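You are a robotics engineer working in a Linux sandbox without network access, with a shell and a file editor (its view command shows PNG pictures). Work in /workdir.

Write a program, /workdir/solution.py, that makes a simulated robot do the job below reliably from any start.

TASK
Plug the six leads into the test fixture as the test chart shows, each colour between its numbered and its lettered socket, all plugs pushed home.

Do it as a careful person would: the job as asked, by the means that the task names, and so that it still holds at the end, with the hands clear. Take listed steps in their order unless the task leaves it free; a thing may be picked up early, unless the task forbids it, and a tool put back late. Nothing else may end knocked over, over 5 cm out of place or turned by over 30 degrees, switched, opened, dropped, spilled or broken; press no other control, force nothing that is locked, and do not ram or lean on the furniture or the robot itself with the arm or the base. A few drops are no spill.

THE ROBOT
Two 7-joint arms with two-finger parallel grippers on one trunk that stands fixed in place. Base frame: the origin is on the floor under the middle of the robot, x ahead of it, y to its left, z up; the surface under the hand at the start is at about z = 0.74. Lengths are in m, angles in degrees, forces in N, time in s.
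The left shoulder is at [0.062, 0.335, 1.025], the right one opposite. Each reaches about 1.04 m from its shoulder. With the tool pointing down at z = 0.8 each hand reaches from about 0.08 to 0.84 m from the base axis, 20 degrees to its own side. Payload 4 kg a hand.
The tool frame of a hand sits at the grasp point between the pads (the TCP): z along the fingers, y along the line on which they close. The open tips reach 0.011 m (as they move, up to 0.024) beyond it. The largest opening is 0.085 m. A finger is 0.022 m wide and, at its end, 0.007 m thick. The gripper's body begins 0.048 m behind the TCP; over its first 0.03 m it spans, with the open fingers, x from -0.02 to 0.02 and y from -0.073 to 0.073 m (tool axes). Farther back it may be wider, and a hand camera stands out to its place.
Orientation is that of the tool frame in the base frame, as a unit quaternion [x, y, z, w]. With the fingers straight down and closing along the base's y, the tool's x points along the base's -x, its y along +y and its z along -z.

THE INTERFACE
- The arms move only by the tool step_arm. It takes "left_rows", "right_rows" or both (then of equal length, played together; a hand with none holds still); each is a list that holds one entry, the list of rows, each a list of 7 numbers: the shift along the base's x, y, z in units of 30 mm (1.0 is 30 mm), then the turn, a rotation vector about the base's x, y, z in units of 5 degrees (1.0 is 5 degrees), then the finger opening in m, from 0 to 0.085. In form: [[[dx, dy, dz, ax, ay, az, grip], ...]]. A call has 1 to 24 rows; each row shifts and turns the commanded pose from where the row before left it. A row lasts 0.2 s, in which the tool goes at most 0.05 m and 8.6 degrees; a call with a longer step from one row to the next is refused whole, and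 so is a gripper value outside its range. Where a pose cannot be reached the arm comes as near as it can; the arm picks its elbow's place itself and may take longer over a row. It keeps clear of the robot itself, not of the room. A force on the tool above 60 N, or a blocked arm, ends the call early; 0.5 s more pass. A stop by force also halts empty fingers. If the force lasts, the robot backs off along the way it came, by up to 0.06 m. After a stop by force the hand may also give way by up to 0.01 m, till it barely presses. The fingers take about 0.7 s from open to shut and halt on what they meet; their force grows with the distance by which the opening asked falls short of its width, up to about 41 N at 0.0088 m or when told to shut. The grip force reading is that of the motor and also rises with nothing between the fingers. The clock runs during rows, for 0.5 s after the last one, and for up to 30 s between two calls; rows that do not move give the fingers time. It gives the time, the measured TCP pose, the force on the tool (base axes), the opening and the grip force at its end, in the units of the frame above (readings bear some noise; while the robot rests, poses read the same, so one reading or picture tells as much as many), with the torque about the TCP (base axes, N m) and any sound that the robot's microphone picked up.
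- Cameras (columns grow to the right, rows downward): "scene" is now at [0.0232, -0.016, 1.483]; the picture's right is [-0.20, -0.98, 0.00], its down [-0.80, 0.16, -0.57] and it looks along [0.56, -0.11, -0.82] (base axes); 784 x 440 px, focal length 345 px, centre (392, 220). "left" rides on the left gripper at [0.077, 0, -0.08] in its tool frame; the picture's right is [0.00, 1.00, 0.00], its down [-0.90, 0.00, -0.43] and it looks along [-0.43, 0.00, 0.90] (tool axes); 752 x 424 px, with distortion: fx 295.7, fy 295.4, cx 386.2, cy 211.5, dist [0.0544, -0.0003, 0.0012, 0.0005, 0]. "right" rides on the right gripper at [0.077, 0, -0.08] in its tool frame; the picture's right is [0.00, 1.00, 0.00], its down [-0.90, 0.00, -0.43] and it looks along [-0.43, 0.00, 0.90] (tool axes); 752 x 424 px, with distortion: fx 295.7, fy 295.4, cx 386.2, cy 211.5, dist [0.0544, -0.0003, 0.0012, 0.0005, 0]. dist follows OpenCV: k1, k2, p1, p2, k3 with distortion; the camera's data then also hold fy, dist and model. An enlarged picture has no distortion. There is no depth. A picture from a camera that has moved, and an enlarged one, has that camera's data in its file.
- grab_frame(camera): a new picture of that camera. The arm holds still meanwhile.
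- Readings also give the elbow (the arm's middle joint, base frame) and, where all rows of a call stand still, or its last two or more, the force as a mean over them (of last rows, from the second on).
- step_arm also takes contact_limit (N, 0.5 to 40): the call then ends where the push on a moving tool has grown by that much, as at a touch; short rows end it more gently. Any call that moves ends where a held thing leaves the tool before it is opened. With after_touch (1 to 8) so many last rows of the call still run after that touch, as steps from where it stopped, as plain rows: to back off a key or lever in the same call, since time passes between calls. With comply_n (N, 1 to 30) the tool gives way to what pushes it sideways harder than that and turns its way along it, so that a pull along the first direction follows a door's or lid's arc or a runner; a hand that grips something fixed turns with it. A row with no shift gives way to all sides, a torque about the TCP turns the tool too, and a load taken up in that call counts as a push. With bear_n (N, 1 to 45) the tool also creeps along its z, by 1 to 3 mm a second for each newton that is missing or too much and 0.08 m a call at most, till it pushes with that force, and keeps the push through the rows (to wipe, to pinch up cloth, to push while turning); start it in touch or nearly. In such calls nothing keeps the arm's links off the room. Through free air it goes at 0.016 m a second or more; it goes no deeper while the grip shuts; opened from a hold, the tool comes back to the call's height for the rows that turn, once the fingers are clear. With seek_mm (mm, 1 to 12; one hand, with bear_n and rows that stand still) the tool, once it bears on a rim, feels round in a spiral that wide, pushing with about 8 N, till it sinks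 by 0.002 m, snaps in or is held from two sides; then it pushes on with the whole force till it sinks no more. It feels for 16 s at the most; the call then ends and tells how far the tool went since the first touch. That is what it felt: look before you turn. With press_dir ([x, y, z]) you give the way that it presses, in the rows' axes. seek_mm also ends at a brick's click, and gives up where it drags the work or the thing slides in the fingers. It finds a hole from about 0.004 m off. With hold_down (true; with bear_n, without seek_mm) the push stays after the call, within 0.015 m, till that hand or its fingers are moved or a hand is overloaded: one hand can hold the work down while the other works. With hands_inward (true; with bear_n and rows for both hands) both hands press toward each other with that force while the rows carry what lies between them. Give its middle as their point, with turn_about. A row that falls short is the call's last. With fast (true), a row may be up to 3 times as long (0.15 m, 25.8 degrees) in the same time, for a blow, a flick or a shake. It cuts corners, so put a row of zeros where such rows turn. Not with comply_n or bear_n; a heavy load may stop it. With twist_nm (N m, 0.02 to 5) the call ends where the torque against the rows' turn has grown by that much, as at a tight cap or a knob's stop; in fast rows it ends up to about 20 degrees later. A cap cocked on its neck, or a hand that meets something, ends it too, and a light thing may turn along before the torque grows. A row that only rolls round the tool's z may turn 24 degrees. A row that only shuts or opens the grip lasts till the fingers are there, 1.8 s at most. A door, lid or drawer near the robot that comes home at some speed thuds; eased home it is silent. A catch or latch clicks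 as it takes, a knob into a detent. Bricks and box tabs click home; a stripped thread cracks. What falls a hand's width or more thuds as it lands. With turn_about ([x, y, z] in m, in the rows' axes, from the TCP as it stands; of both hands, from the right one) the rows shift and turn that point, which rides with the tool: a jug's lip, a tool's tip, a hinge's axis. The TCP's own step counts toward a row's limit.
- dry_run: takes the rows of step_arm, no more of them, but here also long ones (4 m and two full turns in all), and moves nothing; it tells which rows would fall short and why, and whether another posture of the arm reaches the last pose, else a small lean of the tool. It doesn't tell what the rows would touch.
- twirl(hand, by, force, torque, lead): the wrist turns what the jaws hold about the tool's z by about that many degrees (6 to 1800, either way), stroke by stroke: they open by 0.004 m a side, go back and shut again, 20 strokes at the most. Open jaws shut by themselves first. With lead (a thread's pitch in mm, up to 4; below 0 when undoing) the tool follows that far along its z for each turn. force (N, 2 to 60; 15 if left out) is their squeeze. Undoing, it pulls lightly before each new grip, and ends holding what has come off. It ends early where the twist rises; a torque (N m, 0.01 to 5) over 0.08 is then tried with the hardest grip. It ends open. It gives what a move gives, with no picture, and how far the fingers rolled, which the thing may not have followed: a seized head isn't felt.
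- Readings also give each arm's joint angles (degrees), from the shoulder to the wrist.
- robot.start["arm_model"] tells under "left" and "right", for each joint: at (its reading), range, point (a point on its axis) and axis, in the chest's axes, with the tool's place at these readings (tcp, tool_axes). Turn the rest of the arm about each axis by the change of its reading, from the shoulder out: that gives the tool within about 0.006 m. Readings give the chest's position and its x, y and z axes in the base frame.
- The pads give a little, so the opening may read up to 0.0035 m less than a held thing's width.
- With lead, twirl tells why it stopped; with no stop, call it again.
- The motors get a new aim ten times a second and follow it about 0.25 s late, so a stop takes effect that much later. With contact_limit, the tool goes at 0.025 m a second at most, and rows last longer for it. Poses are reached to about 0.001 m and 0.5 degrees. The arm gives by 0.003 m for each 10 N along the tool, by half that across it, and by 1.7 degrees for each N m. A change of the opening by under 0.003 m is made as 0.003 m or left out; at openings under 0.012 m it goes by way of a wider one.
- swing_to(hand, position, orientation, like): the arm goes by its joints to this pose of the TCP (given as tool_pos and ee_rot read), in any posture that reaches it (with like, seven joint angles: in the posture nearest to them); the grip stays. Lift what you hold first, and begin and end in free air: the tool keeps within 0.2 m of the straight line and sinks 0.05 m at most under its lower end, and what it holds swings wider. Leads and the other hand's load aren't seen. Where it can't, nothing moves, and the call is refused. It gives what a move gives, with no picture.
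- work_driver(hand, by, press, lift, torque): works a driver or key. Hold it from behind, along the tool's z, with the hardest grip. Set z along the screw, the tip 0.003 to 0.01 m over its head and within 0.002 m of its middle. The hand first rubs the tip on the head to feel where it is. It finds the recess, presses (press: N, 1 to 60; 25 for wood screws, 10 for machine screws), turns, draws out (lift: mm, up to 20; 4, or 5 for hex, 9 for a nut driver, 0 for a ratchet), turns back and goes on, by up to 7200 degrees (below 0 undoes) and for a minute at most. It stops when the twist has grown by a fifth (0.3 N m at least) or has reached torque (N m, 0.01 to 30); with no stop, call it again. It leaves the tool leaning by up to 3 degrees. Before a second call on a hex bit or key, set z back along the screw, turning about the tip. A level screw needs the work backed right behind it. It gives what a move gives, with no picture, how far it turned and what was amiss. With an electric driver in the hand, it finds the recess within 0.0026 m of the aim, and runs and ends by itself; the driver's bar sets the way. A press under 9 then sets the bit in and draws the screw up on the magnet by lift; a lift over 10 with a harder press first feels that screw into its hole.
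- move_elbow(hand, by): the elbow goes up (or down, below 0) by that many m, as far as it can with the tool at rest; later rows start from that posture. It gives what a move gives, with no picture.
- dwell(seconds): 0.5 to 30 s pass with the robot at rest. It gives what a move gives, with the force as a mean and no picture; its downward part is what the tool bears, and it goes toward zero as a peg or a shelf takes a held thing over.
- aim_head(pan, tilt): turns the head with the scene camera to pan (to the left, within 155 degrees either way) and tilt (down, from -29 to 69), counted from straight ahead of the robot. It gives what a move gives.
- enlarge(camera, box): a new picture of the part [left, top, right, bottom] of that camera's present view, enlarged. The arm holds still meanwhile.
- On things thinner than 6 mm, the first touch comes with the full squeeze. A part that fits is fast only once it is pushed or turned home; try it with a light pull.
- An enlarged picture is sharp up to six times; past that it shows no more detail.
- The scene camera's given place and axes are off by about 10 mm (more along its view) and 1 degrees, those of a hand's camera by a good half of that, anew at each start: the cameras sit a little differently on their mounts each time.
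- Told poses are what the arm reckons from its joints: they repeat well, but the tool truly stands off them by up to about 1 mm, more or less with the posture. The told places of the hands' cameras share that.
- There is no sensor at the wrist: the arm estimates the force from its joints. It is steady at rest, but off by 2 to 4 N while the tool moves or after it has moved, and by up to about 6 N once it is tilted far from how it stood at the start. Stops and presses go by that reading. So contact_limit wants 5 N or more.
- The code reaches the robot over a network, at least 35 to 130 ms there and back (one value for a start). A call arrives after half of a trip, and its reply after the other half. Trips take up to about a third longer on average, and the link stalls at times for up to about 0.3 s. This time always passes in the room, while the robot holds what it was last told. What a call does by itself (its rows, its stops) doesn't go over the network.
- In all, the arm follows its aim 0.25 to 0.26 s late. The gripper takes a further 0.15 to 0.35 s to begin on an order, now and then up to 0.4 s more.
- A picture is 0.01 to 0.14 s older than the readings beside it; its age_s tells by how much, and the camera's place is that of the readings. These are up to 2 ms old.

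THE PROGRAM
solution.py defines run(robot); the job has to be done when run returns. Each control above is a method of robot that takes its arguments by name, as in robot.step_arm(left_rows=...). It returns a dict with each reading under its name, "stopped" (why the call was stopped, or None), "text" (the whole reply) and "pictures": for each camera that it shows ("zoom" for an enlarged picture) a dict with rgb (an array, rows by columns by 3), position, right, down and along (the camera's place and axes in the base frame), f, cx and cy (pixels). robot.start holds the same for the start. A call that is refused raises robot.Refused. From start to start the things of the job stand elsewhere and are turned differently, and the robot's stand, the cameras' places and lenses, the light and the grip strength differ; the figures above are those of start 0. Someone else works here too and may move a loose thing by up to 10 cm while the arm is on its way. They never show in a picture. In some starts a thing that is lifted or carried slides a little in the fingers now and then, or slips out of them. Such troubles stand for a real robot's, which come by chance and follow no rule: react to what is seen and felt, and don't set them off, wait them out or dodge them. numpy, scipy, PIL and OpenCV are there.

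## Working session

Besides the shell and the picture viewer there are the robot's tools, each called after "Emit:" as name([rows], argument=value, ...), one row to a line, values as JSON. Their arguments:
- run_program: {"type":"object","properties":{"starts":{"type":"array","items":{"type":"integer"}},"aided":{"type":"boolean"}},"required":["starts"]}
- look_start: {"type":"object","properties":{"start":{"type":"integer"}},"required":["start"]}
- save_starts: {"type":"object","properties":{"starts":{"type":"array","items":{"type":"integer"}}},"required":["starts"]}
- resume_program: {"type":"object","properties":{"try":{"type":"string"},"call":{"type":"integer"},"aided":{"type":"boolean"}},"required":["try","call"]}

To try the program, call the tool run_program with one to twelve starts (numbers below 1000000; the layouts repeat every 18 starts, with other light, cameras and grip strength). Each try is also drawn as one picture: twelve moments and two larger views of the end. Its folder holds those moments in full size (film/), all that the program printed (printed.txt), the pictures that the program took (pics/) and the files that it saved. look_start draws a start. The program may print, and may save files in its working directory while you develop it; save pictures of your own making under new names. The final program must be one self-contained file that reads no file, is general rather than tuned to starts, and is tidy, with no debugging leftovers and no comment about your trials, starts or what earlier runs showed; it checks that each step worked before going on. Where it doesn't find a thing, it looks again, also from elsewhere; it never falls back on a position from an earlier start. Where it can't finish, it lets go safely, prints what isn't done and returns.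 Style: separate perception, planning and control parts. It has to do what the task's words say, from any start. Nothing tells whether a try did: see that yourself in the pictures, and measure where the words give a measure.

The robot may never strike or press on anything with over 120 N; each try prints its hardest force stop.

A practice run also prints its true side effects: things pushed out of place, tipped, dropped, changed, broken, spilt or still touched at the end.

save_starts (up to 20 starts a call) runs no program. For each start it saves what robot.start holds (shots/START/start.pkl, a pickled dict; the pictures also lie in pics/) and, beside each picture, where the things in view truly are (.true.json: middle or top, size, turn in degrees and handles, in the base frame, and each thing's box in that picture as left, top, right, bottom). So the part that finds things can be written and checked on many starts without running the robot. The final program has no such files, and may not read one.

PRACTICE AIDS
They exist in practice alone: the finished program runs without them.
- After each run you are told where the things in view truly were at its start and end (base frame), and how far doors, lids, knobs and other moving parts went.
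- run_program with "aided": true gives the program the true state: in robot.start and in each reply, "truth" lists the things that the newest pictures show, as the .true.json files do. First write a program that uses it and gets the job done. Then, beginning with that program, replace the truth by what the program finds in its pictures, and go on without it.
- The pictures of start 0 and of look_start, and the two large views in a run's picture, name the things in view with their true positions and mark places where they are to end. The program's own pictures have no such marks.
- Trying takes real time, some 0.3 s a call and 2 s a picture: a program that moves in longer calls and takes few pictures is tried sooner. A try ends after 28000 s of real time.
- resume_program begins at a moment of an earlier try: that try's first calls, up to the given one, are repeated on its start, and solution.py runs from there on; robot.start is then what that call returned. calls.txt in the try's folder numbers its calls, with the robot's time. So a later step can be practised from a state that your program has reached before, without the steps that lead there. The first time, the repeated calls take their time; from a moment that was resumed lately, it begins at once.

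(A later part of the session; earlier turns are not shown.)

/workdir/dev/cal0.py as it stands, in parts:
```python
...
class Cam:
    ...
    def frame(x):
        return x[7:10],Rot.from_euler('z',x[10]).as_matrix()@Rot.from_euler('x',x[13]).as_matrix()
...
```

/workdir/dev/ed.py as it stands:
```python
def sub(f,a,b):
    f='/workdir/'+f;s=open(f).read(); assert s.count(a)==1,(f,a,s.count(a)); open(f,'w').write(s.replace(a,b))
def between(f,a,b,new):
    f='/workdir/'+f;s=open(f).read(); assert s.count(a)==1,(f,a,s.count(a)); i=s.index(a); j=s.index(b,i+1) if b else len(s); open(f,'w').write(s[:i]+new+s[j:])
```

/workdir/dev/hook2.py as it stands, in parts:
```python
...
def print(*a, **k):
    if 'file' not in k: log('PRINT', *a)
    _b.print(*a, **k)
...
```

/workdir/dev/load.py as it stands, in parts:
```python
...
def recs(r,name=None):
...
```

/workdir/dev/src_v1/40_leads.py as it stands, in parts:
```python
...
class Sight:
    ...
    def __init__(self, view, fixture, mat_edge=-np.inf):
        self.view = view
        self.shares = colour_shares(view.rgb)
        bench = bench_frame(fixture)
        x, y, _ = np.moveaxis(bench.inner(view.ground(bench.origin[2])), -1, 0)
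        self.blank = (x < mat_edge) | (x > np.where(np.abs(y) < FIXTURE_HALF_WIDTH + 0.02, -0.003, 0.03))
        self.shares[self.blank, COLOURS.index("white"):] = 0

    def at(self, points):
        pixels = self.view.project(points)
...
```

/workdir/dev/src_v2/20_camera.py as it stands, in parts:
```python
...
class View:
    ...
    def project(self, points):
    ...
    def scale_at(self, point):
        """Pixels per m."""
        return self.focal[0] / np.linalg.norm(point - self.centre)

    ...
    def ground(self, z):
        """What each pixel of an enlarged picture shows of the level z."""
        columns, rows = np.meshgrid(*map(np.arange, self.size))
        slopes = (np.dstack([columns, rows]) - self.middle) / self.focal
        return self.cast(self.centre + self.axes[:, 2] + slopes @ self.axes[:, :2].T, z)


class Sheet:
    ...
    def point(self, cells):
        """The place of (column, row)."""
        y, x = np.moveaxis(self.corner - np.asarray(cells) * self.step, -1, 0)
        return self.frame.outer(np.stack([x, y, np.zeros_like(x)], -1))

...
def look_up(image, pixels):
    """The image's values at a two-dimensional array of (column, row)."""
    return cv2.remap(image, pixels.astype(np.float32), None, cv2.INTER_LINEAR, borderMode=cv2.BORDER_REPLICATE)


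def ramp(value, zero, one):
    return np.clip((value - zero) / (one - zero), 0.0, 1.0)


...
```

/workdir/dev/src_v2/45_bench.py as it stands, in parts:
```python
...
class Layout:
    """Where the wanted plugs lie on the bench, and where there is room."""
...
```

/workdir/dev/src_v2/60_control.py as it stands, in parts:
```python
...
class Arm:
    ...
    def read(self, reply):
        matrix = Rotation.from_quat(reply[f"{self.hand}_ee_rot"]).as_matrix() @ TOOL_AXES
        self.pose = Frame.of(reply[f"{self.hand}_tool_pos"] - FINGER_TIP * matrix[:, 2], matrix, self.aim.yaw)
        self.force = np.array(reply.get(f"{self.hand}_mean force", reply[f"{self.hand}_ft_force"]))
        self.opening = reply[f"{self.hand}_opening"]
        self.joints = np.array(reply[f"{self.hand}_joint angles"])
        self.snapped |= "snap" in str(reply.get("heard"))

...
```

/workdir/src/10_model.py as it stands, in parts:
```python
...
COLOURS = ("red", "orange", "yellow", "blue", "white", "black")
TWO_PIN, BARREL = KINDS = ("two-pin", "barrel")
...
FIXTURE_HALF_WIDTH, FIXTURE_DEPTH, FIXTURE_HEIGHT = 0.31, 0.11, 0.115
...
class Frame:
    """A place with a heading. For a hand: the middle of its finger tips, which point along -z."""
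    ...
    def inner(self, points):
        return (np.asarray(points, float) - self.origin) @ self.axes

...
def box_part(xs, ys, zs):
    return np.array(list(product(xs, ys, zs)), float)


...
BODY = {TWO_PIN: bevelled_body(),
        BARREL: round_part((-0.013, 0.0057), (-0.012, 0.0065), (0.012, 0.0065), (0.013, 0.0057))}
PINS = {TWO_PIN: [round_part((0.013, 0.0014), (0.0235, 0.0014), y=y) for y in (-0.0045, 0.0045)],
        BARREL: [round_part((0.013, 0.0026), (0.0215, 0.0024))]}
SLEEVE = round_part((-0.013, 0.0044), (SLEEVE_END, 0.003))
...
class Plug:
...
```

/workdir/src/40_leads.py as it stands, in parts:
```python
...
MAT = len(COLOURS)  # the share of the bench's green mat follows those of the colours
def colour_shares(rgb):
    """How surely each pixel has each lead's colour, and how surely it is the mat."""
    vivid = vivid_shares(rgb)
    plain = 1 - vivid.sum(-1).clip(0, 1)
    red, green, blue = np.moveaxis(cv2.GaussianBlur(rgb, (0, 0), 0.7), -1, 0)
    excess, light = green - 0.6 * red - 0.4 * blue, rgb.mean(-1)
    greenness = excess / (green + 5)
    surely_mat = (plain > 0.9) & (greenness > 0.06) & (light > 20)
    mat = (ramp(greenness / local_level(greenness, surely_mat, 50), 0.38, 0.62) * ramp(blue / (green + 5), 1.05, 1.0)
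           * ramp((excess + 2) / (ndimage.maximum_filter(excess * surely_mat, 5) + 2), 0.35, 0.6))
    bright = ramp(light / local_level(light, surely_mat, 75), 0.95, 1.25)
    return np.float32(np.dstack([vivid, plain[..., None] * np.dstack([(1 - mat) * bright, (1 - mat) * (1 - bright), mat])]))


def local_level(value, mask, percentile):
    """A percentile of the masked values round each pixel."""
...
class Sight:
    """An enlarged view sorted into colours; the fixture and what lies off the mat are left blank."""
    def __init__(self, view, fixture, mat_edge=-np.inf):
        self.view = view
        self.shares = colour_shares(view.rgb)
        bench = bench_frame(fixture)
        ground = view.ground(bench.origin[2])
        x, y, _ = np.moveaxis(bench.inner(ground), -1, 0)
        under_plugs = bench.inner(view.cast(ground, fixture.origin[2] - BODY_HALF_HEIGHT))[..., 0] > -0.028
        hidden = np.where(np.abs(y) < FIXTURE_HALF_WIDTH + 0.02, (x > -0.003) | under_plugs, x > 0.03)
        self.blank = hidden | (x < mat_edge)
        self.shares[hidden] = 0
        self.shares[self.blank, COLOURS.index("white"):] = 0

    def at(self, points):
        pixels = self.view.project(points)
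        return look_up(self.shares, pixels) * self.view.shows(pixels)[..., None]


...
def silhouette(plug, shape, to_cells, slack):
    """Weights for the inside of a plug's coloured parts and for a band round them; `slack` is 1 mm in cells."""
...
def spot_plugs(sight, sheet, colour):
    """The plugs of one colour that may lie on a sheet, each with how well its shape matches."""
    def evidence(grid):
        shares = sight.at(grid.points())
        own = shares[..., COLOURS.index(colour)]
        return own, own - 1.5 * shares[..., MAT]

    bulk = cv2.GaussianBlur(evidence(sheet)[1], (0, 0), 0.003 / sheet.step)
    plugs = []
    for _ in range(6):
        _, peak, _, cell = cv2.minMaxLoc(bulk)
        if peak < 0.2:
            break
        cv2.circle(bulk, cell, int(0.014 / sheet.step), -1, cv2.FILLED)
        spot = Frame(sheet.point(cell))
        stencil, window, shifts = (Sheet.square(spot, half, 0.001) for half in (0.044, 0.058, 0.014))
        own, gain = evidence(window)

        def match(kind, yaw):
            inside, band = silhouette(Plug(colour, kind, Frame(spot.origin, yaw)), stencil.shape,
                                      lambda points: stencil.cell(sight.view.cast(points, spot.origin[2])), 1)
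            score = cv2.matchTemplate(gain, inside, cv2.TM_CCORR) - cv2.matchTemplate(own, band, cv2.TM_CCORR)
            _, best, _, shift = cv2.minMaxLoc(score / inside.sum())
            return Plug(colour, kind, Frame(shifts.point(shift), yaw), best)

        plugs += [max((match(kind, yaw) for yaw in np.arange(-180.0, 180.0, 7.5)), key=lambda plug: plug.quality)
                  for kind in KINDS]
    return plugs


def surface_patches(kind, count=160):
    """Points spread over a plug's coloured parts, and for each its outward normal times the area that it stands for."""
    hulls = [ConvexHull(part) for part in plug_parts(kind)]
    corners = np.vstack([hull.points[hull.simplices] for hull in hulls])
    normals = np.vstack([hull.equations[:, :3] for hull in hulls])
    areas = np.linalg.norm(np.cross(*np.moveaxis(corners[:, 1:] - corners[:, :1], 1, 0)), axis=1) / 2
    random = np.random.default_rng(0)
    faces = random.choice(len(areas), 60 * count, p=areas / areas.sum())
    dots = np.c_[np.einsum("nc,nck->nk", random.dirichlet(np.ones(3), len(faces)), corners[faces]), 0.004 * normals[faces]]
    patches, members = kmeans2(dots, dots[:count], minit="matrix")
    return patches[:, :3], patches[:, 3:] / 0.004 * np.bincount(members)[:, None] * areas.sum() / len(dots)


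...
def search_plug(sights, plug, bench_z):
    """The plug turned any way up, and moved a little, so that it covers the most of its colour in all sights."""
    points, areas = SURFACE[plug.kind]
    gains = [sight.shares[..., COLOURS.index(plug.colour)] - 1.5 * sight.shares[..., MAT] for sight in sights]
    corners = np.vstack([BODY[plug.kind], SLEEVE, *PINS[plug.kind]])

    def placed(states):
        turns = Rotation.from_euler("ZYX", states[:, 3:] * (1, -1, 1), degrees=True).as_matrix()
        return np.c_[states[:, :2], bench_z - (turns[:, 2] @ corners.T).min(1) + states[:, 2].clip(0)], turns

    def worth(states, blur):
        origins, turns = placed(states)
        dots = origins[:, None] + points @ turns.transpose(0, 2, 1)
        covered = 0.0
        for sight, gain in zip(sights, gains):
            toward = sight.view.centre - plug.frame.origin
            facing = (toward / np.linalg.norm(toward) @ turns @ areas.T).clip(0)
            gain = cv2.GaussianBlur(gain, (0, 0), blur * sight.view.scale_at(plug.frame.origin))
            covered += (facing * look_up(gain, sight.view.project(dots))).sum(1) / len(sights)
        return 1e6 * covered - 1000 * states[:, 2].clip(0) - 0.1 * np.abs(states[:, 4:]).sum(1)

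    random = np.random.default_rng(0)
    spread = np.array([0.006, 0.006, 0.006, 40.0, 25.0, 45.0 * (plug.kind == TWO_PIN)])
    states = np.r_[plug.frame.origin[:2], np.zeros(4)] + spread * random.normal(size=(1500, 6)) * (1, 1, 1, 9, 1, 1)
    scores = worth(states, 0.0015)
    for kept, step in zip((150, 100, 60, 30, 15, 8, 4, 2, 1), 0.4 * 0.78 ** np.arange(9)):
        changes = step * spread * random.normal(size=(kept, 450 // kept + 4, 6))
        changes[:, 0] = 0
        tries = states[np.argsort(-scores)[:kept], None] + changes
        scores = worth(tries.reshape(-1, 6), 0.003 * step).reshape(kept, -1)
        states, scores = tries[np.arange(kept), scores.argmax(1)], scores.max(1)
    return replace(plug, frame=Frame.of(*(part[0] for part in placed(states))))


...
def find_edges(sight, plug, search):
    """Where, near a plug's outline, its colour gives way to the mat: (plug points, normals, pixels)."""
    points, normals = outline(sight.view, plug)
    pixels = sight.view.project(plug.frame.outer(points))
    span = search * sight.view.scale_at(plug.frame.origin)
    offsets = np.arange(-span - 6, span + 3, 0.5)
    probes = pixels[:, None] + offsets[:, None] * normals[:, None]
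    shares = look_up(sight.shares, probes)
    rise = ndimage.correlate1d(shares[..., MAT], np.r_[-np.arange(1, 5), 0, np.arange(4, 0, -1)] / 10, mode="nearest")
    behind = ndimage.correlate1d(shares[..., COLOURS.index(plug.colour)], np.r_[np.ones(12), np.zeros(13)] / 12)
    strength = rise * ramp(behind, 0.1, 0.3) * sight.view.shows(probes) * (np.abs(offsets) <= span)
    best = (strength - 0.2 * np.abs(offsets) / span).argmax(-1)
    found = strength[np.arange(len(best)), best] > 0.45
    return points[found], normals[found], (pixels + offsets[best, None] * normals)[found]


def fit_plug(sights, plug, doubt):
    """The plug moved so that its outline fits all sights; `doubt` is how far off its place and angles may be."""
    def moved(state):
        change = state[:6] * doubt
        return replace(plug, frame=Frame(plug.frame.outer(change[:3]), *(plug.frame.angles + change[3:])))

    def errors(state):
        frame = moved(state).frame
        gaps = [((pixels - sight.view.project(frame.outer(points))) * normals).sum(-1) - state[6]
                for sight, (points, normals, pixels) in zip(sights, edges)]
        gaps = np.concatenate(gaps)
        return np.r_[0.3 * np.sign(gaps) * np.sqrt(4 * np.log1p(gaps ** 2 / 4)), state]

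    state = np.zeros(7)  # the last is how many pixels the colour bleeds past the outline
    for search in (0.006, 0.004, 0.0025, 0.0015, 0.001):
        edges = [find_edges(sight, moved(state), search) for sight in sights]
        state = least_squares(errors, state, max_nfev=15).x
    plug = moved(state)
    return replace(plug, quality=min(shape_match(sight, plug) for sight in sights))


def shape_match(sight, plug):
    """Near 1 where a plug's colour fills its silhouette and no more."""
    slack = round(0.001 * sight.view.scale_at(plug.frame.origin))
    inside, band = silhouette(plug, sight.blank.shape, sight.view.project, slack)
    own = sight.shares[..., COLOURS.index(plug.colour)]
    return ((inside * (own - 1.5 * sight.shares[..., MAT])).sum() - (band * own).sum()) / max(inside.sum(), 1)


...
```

View /workdir/dev/a.png

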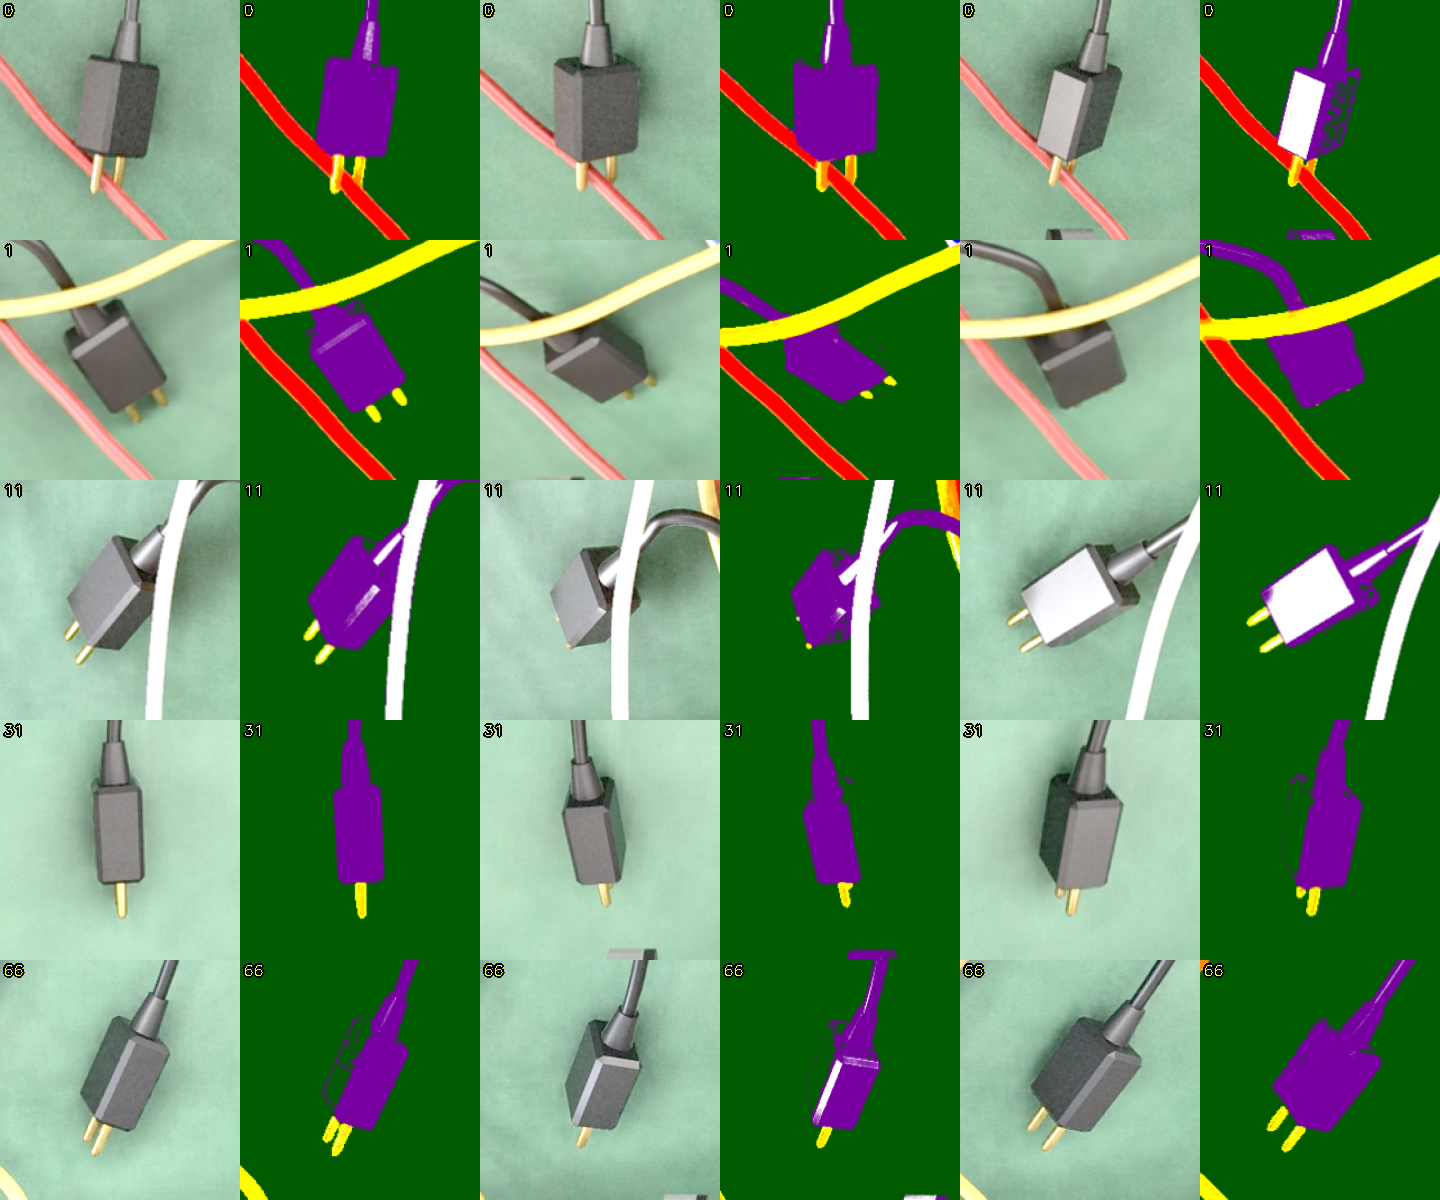

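```bash
cd /workdir && cat > /tmp/e.py <<'E'
exec(open('/workdir/dev/ed.py').read())
f='src/40_leads.py'
between(f,'''    mat = (ramp(greenness / local_level''','''    return np.float32(np.dstack([vivid, plain''','''    light = light / local_level(light, surely_mat, 75)
    mat = (ramp(greenness / local_level(greenness, surely_mat, 50), 0.38, 0.62) * ramp(blue / (green + 5), 1.05, 1.0)
           * ramp((excess + 2) / (ndimage.maximum_filter(excess * surely_mat, 5) + 2), 0.35, 0.6)
           * ramp(excess / local_level(excess, surely_mat, 30), 0.24, 0.36))  # black sides mirror the mat, but dimly
    bright = ramp(light, 0.95, 1.25)
''')
sub(f,'''    def at(self, points):''','''    def share(self, colour):
        """How well each pixel suits a plug of this colour; glare turns black to white."""
        return self.shares[..., COLOURS.index(colour)] + 0.6 * (colour == "black") * self.shares[..., COLOURS.index("white")]

    def at(self, points):''')
sub(f,'''    gains = [sight.shares[..., COLOURS.index(plug.colour)] - 1.5 * sight.shares[..., MAT] for sight in sights]
    corners = np.vstack([BODY[plug.kind], SLEEVE, *PINS[plug.kind]])
''','''    corners = np.vstack([BODY[plug.kind], SLEEVE, *PINS[plug.kind]])
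    pins = np.vstack([pin.mean(0) + box_part((0.0, 0.0015, 0.003), (0,), (0,)) for pin in PINS[plug.kind]])
''')
between(f,'''        dots = origins[:, None] + points @''','''    random = np.random.default_rng(0)
    spread''','''        total = -1000 * states[:, 2].clip(0) - 0.1 * np.abs(states[:, 4:]).sum(1)
        for sight in sights:
            def shown(image, dots):
                image = cv2.GaussianBlur(image, (0, 0), blur * sight.view.scale_at(plug.frame.origin))
                return look_up(image, sight.view.project(origins[:, None] + dots @ turns.transpose(0, 2, 1)))

            toward = sight.view.centre - plug.frame.origin
            facing = 1e6 * (toward / np.linalg.norm(toward) @ turns @ areas.T).clip(0)
            total += (facing * shown(sight.share(plug.colour) - 1.5 * sight.shares[..., MAT], points)).sum(1) / len(sights)
            total -= 40 * shown(sight.shares[..., MAT], pins).mean(1) / len(sights)
        return total

''')
sub(f,'size=(1500, 6)','size=(4000, 6)')
sub(f,'''zip((150, 100, 60, 30, 15, 8, 4, 2, 1), 0.4 * 0.78 ** np.arange(9)):''','''zip((400, 300, 200, 140, 100, 70, 50, 30, 20, 10, 5, 2, 1), 0.4 * 0.84 ** np.arange(13)):''')
sub(f,'450 // kept + 4','600 // kept + 5')
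sub(f,'''shares[..., COLOURS.index(plug.colour)], np.r_[np.ones(12)''','''look_up(sight.share(plug.colour), probes), np.r_[np.ones(12)''')
sub(f,'''    own = sight.shares[..., COLOURS.index(plug.colour)]
    return ((inside * (own - 1.5 * sight.shares[..., MAT])).sum() - (band * own).sum()) / max(inside.sum(), 1)''','''    filled = (inside * (sight.share(plug.colour) - 1.5 * sight.shares[..., MAT])).sum()
    return (filled - (band * sight.shares[..., COLOURS.index(plug.colour)]).sum()) / max(inside.sum(), 1)''')
sub(f,'quality=min(shape_match(sight, plug) for sight in sights))','quality=np.mean([max(shape_match(sight, plug), -0.2) for sight in sights]))')
E
python3 /tmp/e.py; python3 dev/t_search.py '[0,1,4,5,11,23,31,34,37,46,55,59,60,62,65,66]'; cat dev/t_spot.py dev/t_fit.py
```

```text
0 black two-pin (551.3 74.8 752.4 | 0.1 7.9 -42.3) q0.90 [0.95 0.95 0.79] other [0.53 0.45 0.81] 0.5s [-2.7 -1.2 -1.6] -10 10
1 black two-pin (551.5 96.0 749.8 | 23.0 -22.5 -0.9) q0.84 [0.9  0.85 0.77] other [0.43 0.55 0.62] 0.5s [-0.5 -1.  -0.2] 23 -23
4 yellow barrel (482.4 -146.3 751.7 | -18.1 -26.6 -0.2) q0.60 [0.48 0.54 0.79] other [0.5  0.44 0.54] 0.5s [-0.6  0.7  0.7] -49 -27
5 yellow barrel (467.4 -152.7 749.0 | -25.0 -17.4 -0.2) q0.59 [0.65 0.64 0.47] other [0.53 0.38 0.57] 0.5s [-0.6  0.3 -2. ] -62 -22
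11 black two-pin (582.4 -99.9 754.5 | -46.5 -21.5 43.7) q0.81 [0.89 0.83 0.7 ] other [0.47 0.37 0.59] 0.5s [-1.6 -0.9  0.5] -67 -19
23 yellow barrel (466.8 -38.3 756.7 | 117.6 -46.1 -0.0) q0.79 [0.79 0.77 0.8 ] other [0.59 0.72 0.42] 0.5s [-0.2 -2.3  0.7] -149 -47
31 black two-pin (520.2 -390.4 748.9 | -5.7 -0.3 89.4) q0.87 [0.91 0.74 0.95] other [0.92 0.86 0.63] 0.5s [-2.8 -0.4 -0.1] -13 0
34 orange barrel (557.9 -220.1 758.4 | -74.7 -51.6 0.2) q0.86 [0.89 0.91 0.76] other [0.57 0.52 0.71] 0.5s [-1.1  0.9  1.4] -67 -52
37 yellow barrel (536.5 -173.6 745.6 | -13.5 0.6 -0.2) q0.25 [0.19 0.29 0.28] other [0.08 0.12 0.24] 0.5s [-1.5  0.4 -0.4] -14 0
46 orange barrel (529.9 -190.0 749.3 | -39.2 -15.1 0.2) q0.75 [0.81 0.82 0.61] other [0.66 0.52 0.6 ] 0.5s [-1.1  1.  -0.7] -50 -16
55 orange barrel (554.6 72.2 751.1 | 32.5 -21.2 -0.1) q0.87 [0.86 0.89 0.87] other [0.81 0.87 0.78] 0.5s [-0.4 -0.8  0.1] 29 -22
59 yellow barrel (602.3 5.8 745.5 | 1.4 1.0 -0.1) q0.70 [0.3  0.89 0.91] other [0.3  0.62 0.6 ] 0.5s [-1.7  1.8 -1.5] 1 0
60 yellow two-pin (514.9 217.3 750.7 | 34.8 -25.9 -0.6) q0.73 [0.69 0.75 0.76] other [0.16 0.72 0.27] 0.5s [-3.1  1.3 -0.3] 35 -26
62 black two-pin (547.2 76.1 749.6 | -17.0 -2.5 74.3) q0.94 [0.94 0.91 0.97] other [0.81 0.9  0.6 ] 0.5s [-1.8  3.1 -1.4] 162 0
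65 black barrel (479.3 73.2 745.3 | 140.3 5.0 0.2) q0.41 [0.44 0.38 0.41] other [0.21 0.12 0.31] 0.5s [-72.7  72.2  -1.7] -45 0
66 black two-pin (550.7 79.2 751.0 | -34.0 -1.8 72.4) q0.90 [0.95 0.79 0.96] other [0.69 0.75 0.58] 0.5s [-1.3  1.2 -0. ] 146 0
from load import *
def tr(T,p):
    t=T.get(f'{p.colour} {p.kind} plug')
    if t is None: return ''
    d=(p.frame.origin-t['centre'])*1000
    return f"d {d[0]:.1f} {d[1]:.1f} {d[2]:.1f} yaw {wrap(p.frame.yaw-t['yaw']-90):.1f}"
if __name__=='__main__':
  for r in [4,11,13,16,3,14]:
    T=list(recs(f'007_start{r}','survey'))[0][3]
    for x in recs(f'007_start{r}'): T={**x[3],**T}
    for n,c,(fx,views),_ in recs(f'007_start{r}','survey'):
        t0=time.time()
        for v in views: v.balance=v.balance*PANEL_TINT/PANEL_TINT.mean()
        S=[Sight(v,fx,-0.36) for v in views]
        sheets=[Sheet(bench_frame(fx,0.0065),(-0.4,0),ys,0.001) for ys in((0,0.52),(-0.52,0))]
        out=[]
        for col in COLOURS:
            c=[p for s,sh in zip(S,sheets) for p in spot_plugs(s,sh,col)]
            b=best_ends(c,KINDS)
            out.append(col+' '+' | '.join(f"{p.quality:.2f} {tr(T,p)}" for p in b)+f" rest {max([p.quality for p in c if all(np.linalg.norm(p.frame.origin-q.frame.origin)>0.02 or p.kind!=q.kind for q in b)]+[0]):.2f} n{len(c)//2}")
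        print(r,round(time.time()-t0,1));print('\n'.join(out))
from load import *
from t_spot import tr
for r in [4,11,13,16,3,14]:
    for n,c,(fx,views,name,t),T in recs(f'007_start{r}','close'):
        t0=time.time()
        for v in views: v.balance=v.balance*PANEL_TINT/PANEL_TINT.mean()
        S=[Sight(v,fx,-0.36) for v in views]
        col,kind,_=name.split()
        c=spot_plugs(S[0],Sheet.square(Frame(np.r_[t['centre'][:2],fx.origin[2]-0.0435]),0.05,0.001),col)
        p=[p for p in best_ends(c,KINDS) if p.kind==kind][0]
        q=fit_plug(S,p,np.array([.003,.003,.003,5,4,4 if kind==TWO_PIN else 0.01]))
        print(r,name[:9],len(S),f"{p.quality:.2f} {q.quality:.2f}",tr({name:t},q),np.round(q.frame.angles[1:],1),t.get('tilt'),round(time.time()-t0,1))
```

```bash
cd /workdir && cat > /tmp/e.py <<'E'
exec(open('/workdir/dev/ed.py').read())
f='src/40_leads.py'
between(f,'''        ground = view.ground(bench.origin[2])
''','''        self.shares[self.blank, COLOURS''','''        x, y, _ = np.moveaxis(bench.inner(view.ground(bench.origin[2])), -1, 0)
        beyond = np.maximum(x - np.where(np.abs(y) < FIXTURE_HALF_WIDTH + 0.02, -0.003, 0.03), mat_edge - x)
        self.blank = beyond > 0
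        self.shares[beyond > 0.01] = 0
''')
sub(f,'''        def match(kind, yaw):
            inside, band = silhouette(Plug(colour, kind, Frame(spot.origin, yaw)), stencil.shape,''','''        def match(kind, yaw, roll):
            inside, band = silhouette(Plug(colour, kind, Frame(spot.origin, yaw, 0.0, roll)), stencil.shape,''')
sub(f,'''Frame(shifts.point(shift), yaw), best)''','''Frame(shifts.point(shift), yaw), best - 0.1 * bool(roll))''')
sub(f,'''        plugs += [max((match(kind, yaw) for yaw in np.arange(-180.0, 180.0, 7.5)), key=lambda plug: plug.quality)
                  for kind in KINDS]''','''        plugs += [max((match(kind, yaw, roll) for yaw in np.arange(-180.0, 180.0, 7.5)), key=lambda plug: plug.quality)
                  for kind, roll in ((BARREL, 0.0), (TWO_PIN, 0.0), (TWO_PIN, 90.0))]''')
E
python3 /tmp/e.py; cat > dev/t_surv.py <<'E'
exec(open('/workdir/dev/load.py').read())
def bad(plugs,wanted,T,fx):
    out=[]
    for n in sorted(wanted):
        t=T.get(f'{n[0]} {n[1]} plug');p=plugs.get(n)
        if t is None:
            if p is None: out.append(n[0][:3]+n[1][0]+'?')
            continue
        at=np.round(fx.inner(t['centre'])*1000+(0,0,50)).astype(int).tolist()
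        if p is None: out.append(f'{n[0][:3]}{n[1][0]} miss{at}')
        elif np.linalg.norm((p.frame.origin-t['centre'])[:2])>0.016: out.append(f'{n[0][:3]}{n[1][0]} wrong{at} q{p.quality:.1f}')
    return out
for r in sys.argv[1:]:
    last=None;k=0;t0=time.time()
    for n,c,o,T in recs(r,'layout'):
        S=[Sight(s.view,o[1],o[2]) for s in o[0]];k+=1
        L=Layout(S,o[1],o[2],o[3])
        a,b=bad(o[4],o[3],T,o[1]),bad(L.plugs,o[3],T,o[1])
        key=[x[:10] for x in a+b]
        if (a or b) and key!=last: print(r[9:],c,'old',len(a),'NEW',*b)
        last=key
E
(python3 dev/t_surv.py 009_start{1,2,5,6,7,8} > /tmp/a.txt 2>&1 &  python3 dev/t_surv.py 009_start{9,10,11,12,14,15} > /tmp/b.txt 2>&1; wait); cat /tmp/a.txt /tmp/b.txt | cut -c1-170
```

```text
Still running in the background as job /tmp/bash_jobs.1000/41a57772df1e (pid 4625).
```

```bash
cd /workdir && cat /tmp/a.txt /tmp/b.txt | cut -c1-170; cat dev/x_push.py | sed -n 1,64p
```

```text
import json
VAR=@VAR@
def run(robot):
    np.set_printoptions(precision=1,suppress=True,linewidth=200)
    arm=Arm(robot,'right'); arm.grip=0.0
    p0=arm.pose; ahead=np.array([1.0,0,0]); last={}
    rd=arm.read
    def read(r): last.update(r); rd(r)
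    arm.read=read
    def say(t,truth=False):
        s=''
        if truth:
            T=[x for x in robot.grab_frame(camera='right')['truth'] if x['name']=='red barrel plug']
            s=f"{T[0]['centre']} {T[0]['yaw']} {T[0].get('tilt')}" if T else ''
        print(t,(arm.pose.origin-p0.origin)*1000,arm.pose.angles,'F',arm.force,'T',np.round(last['right_ft_torque'],2).tolist(),f'{arm.opening*1000:.1f}',int(arm.snapped),s)
    arm.hold_still(1); say('0',True)
    if VAR=='loop':
        a0=arm.aim
        for dz,wig in ((0.7,0),(0,0),(-0.7,0),(-0.7,1)):
            line=p0.shifted(dz/1000*UP)
            arm.try_move(a0.shifted(dz/1000*UP),step=0.003); arm.snapped=False
            arm.try_move(arm.aim.shifted(0.015*ahead),step=0.003); say(f'dz{dz}',True)
            for i in range(6):
                off=line.origin-arm.pose.origin; off-=off@ahead*ahead
                t=Frame(arm.aim.origin+0.003*ahead+0.8*off,*(arm.aim.angles+0.8*(line.angles-arm.pose.angles)*[0,1,0]))
                arm.try_move(*([t.shifted(0.002*UP),t.shifted(-0.002*UP)] if wig and i>1 else []),t,step=0.001)
                if i>1 or arm.snapped: say(i)
                if arm.snapped or arm.force[0]<-26: break
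            arm.try_move(a0.shifted(dz/1000*UP-0.01*ahead),step=0.003)
        return
    if VAR=='quick':
        a0=arm.aim
        for dz in (0,0.7,1.5,2.3,-0.5):
            arm.try_move(a0.shifted(dz/1000*UP),step=0.003); arm.snapped=False
            arm.try_move(arm.aim.shifted(0.014*ahead),step=0.003); say(f'dz{dz}',True)
            arm.try_move(arm.aim.shifted(0.014*ahead),step=0.007); say('  ',True)
            if dz<0: break
            arm.try_move(a0.shifted(dz/1000*UP-0.01*ahead),step=0.005)
        if arm.snapped:
            arm.try_move(a0.shifted(-0.01*ahead),step=0.005); arm.try_move(a0.shifted(0.014*ahead),step=0.005)
        arm.ease_off(ahead); arm.set_grip(0.025); say('open',True)
        return
    if VAR=='scan':
        a0=arm.aim
        for dz in (1.0,1.8,0.4):
            arm.try_move(a0.shifted(dz/1000*UP),step=0.003); arm.snapped=False
            arm.try_move(arm.aim.shifted(0.015*ahead),step=0.003); say(f'dz{dz}',True)
            for i in range(4):
                arm.try_move(arm.aim.shifted(0.003*ahead),step=0.002); say(i)
                if arm.snapped: break
            arm.try_move(a0.shifted(dz/1000*UP-0.01*ahead),step=0.003)
        return
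    arm.try_move(arm.aim.shifted(0.015*ahead),step=0.003); say('in',True)
    if VAR=='plain':
        for i in range(6):
            arm.try_move(arm.aim.shifted(0.003*ahead),step=0.002); say(i,i%2)
            if arm.snapped: break
    if VAR=='wiggle':
        for i in range(4):
            base=arm.aim.shifted(0.003*ahead)
            pin=Frame(base.outer([0.022,0,-0.002]))
            hold=pin.relate(base)
            arm.try_move(base,*[Frame(pin.origin,2.5*np.cos(a),2.5*np.sin(a)).carry(hold) for a in np.arange(9)*np.pi/4],base,step=0.002,turn=1.5); say(i,True)
            if arm.snapped: break
```

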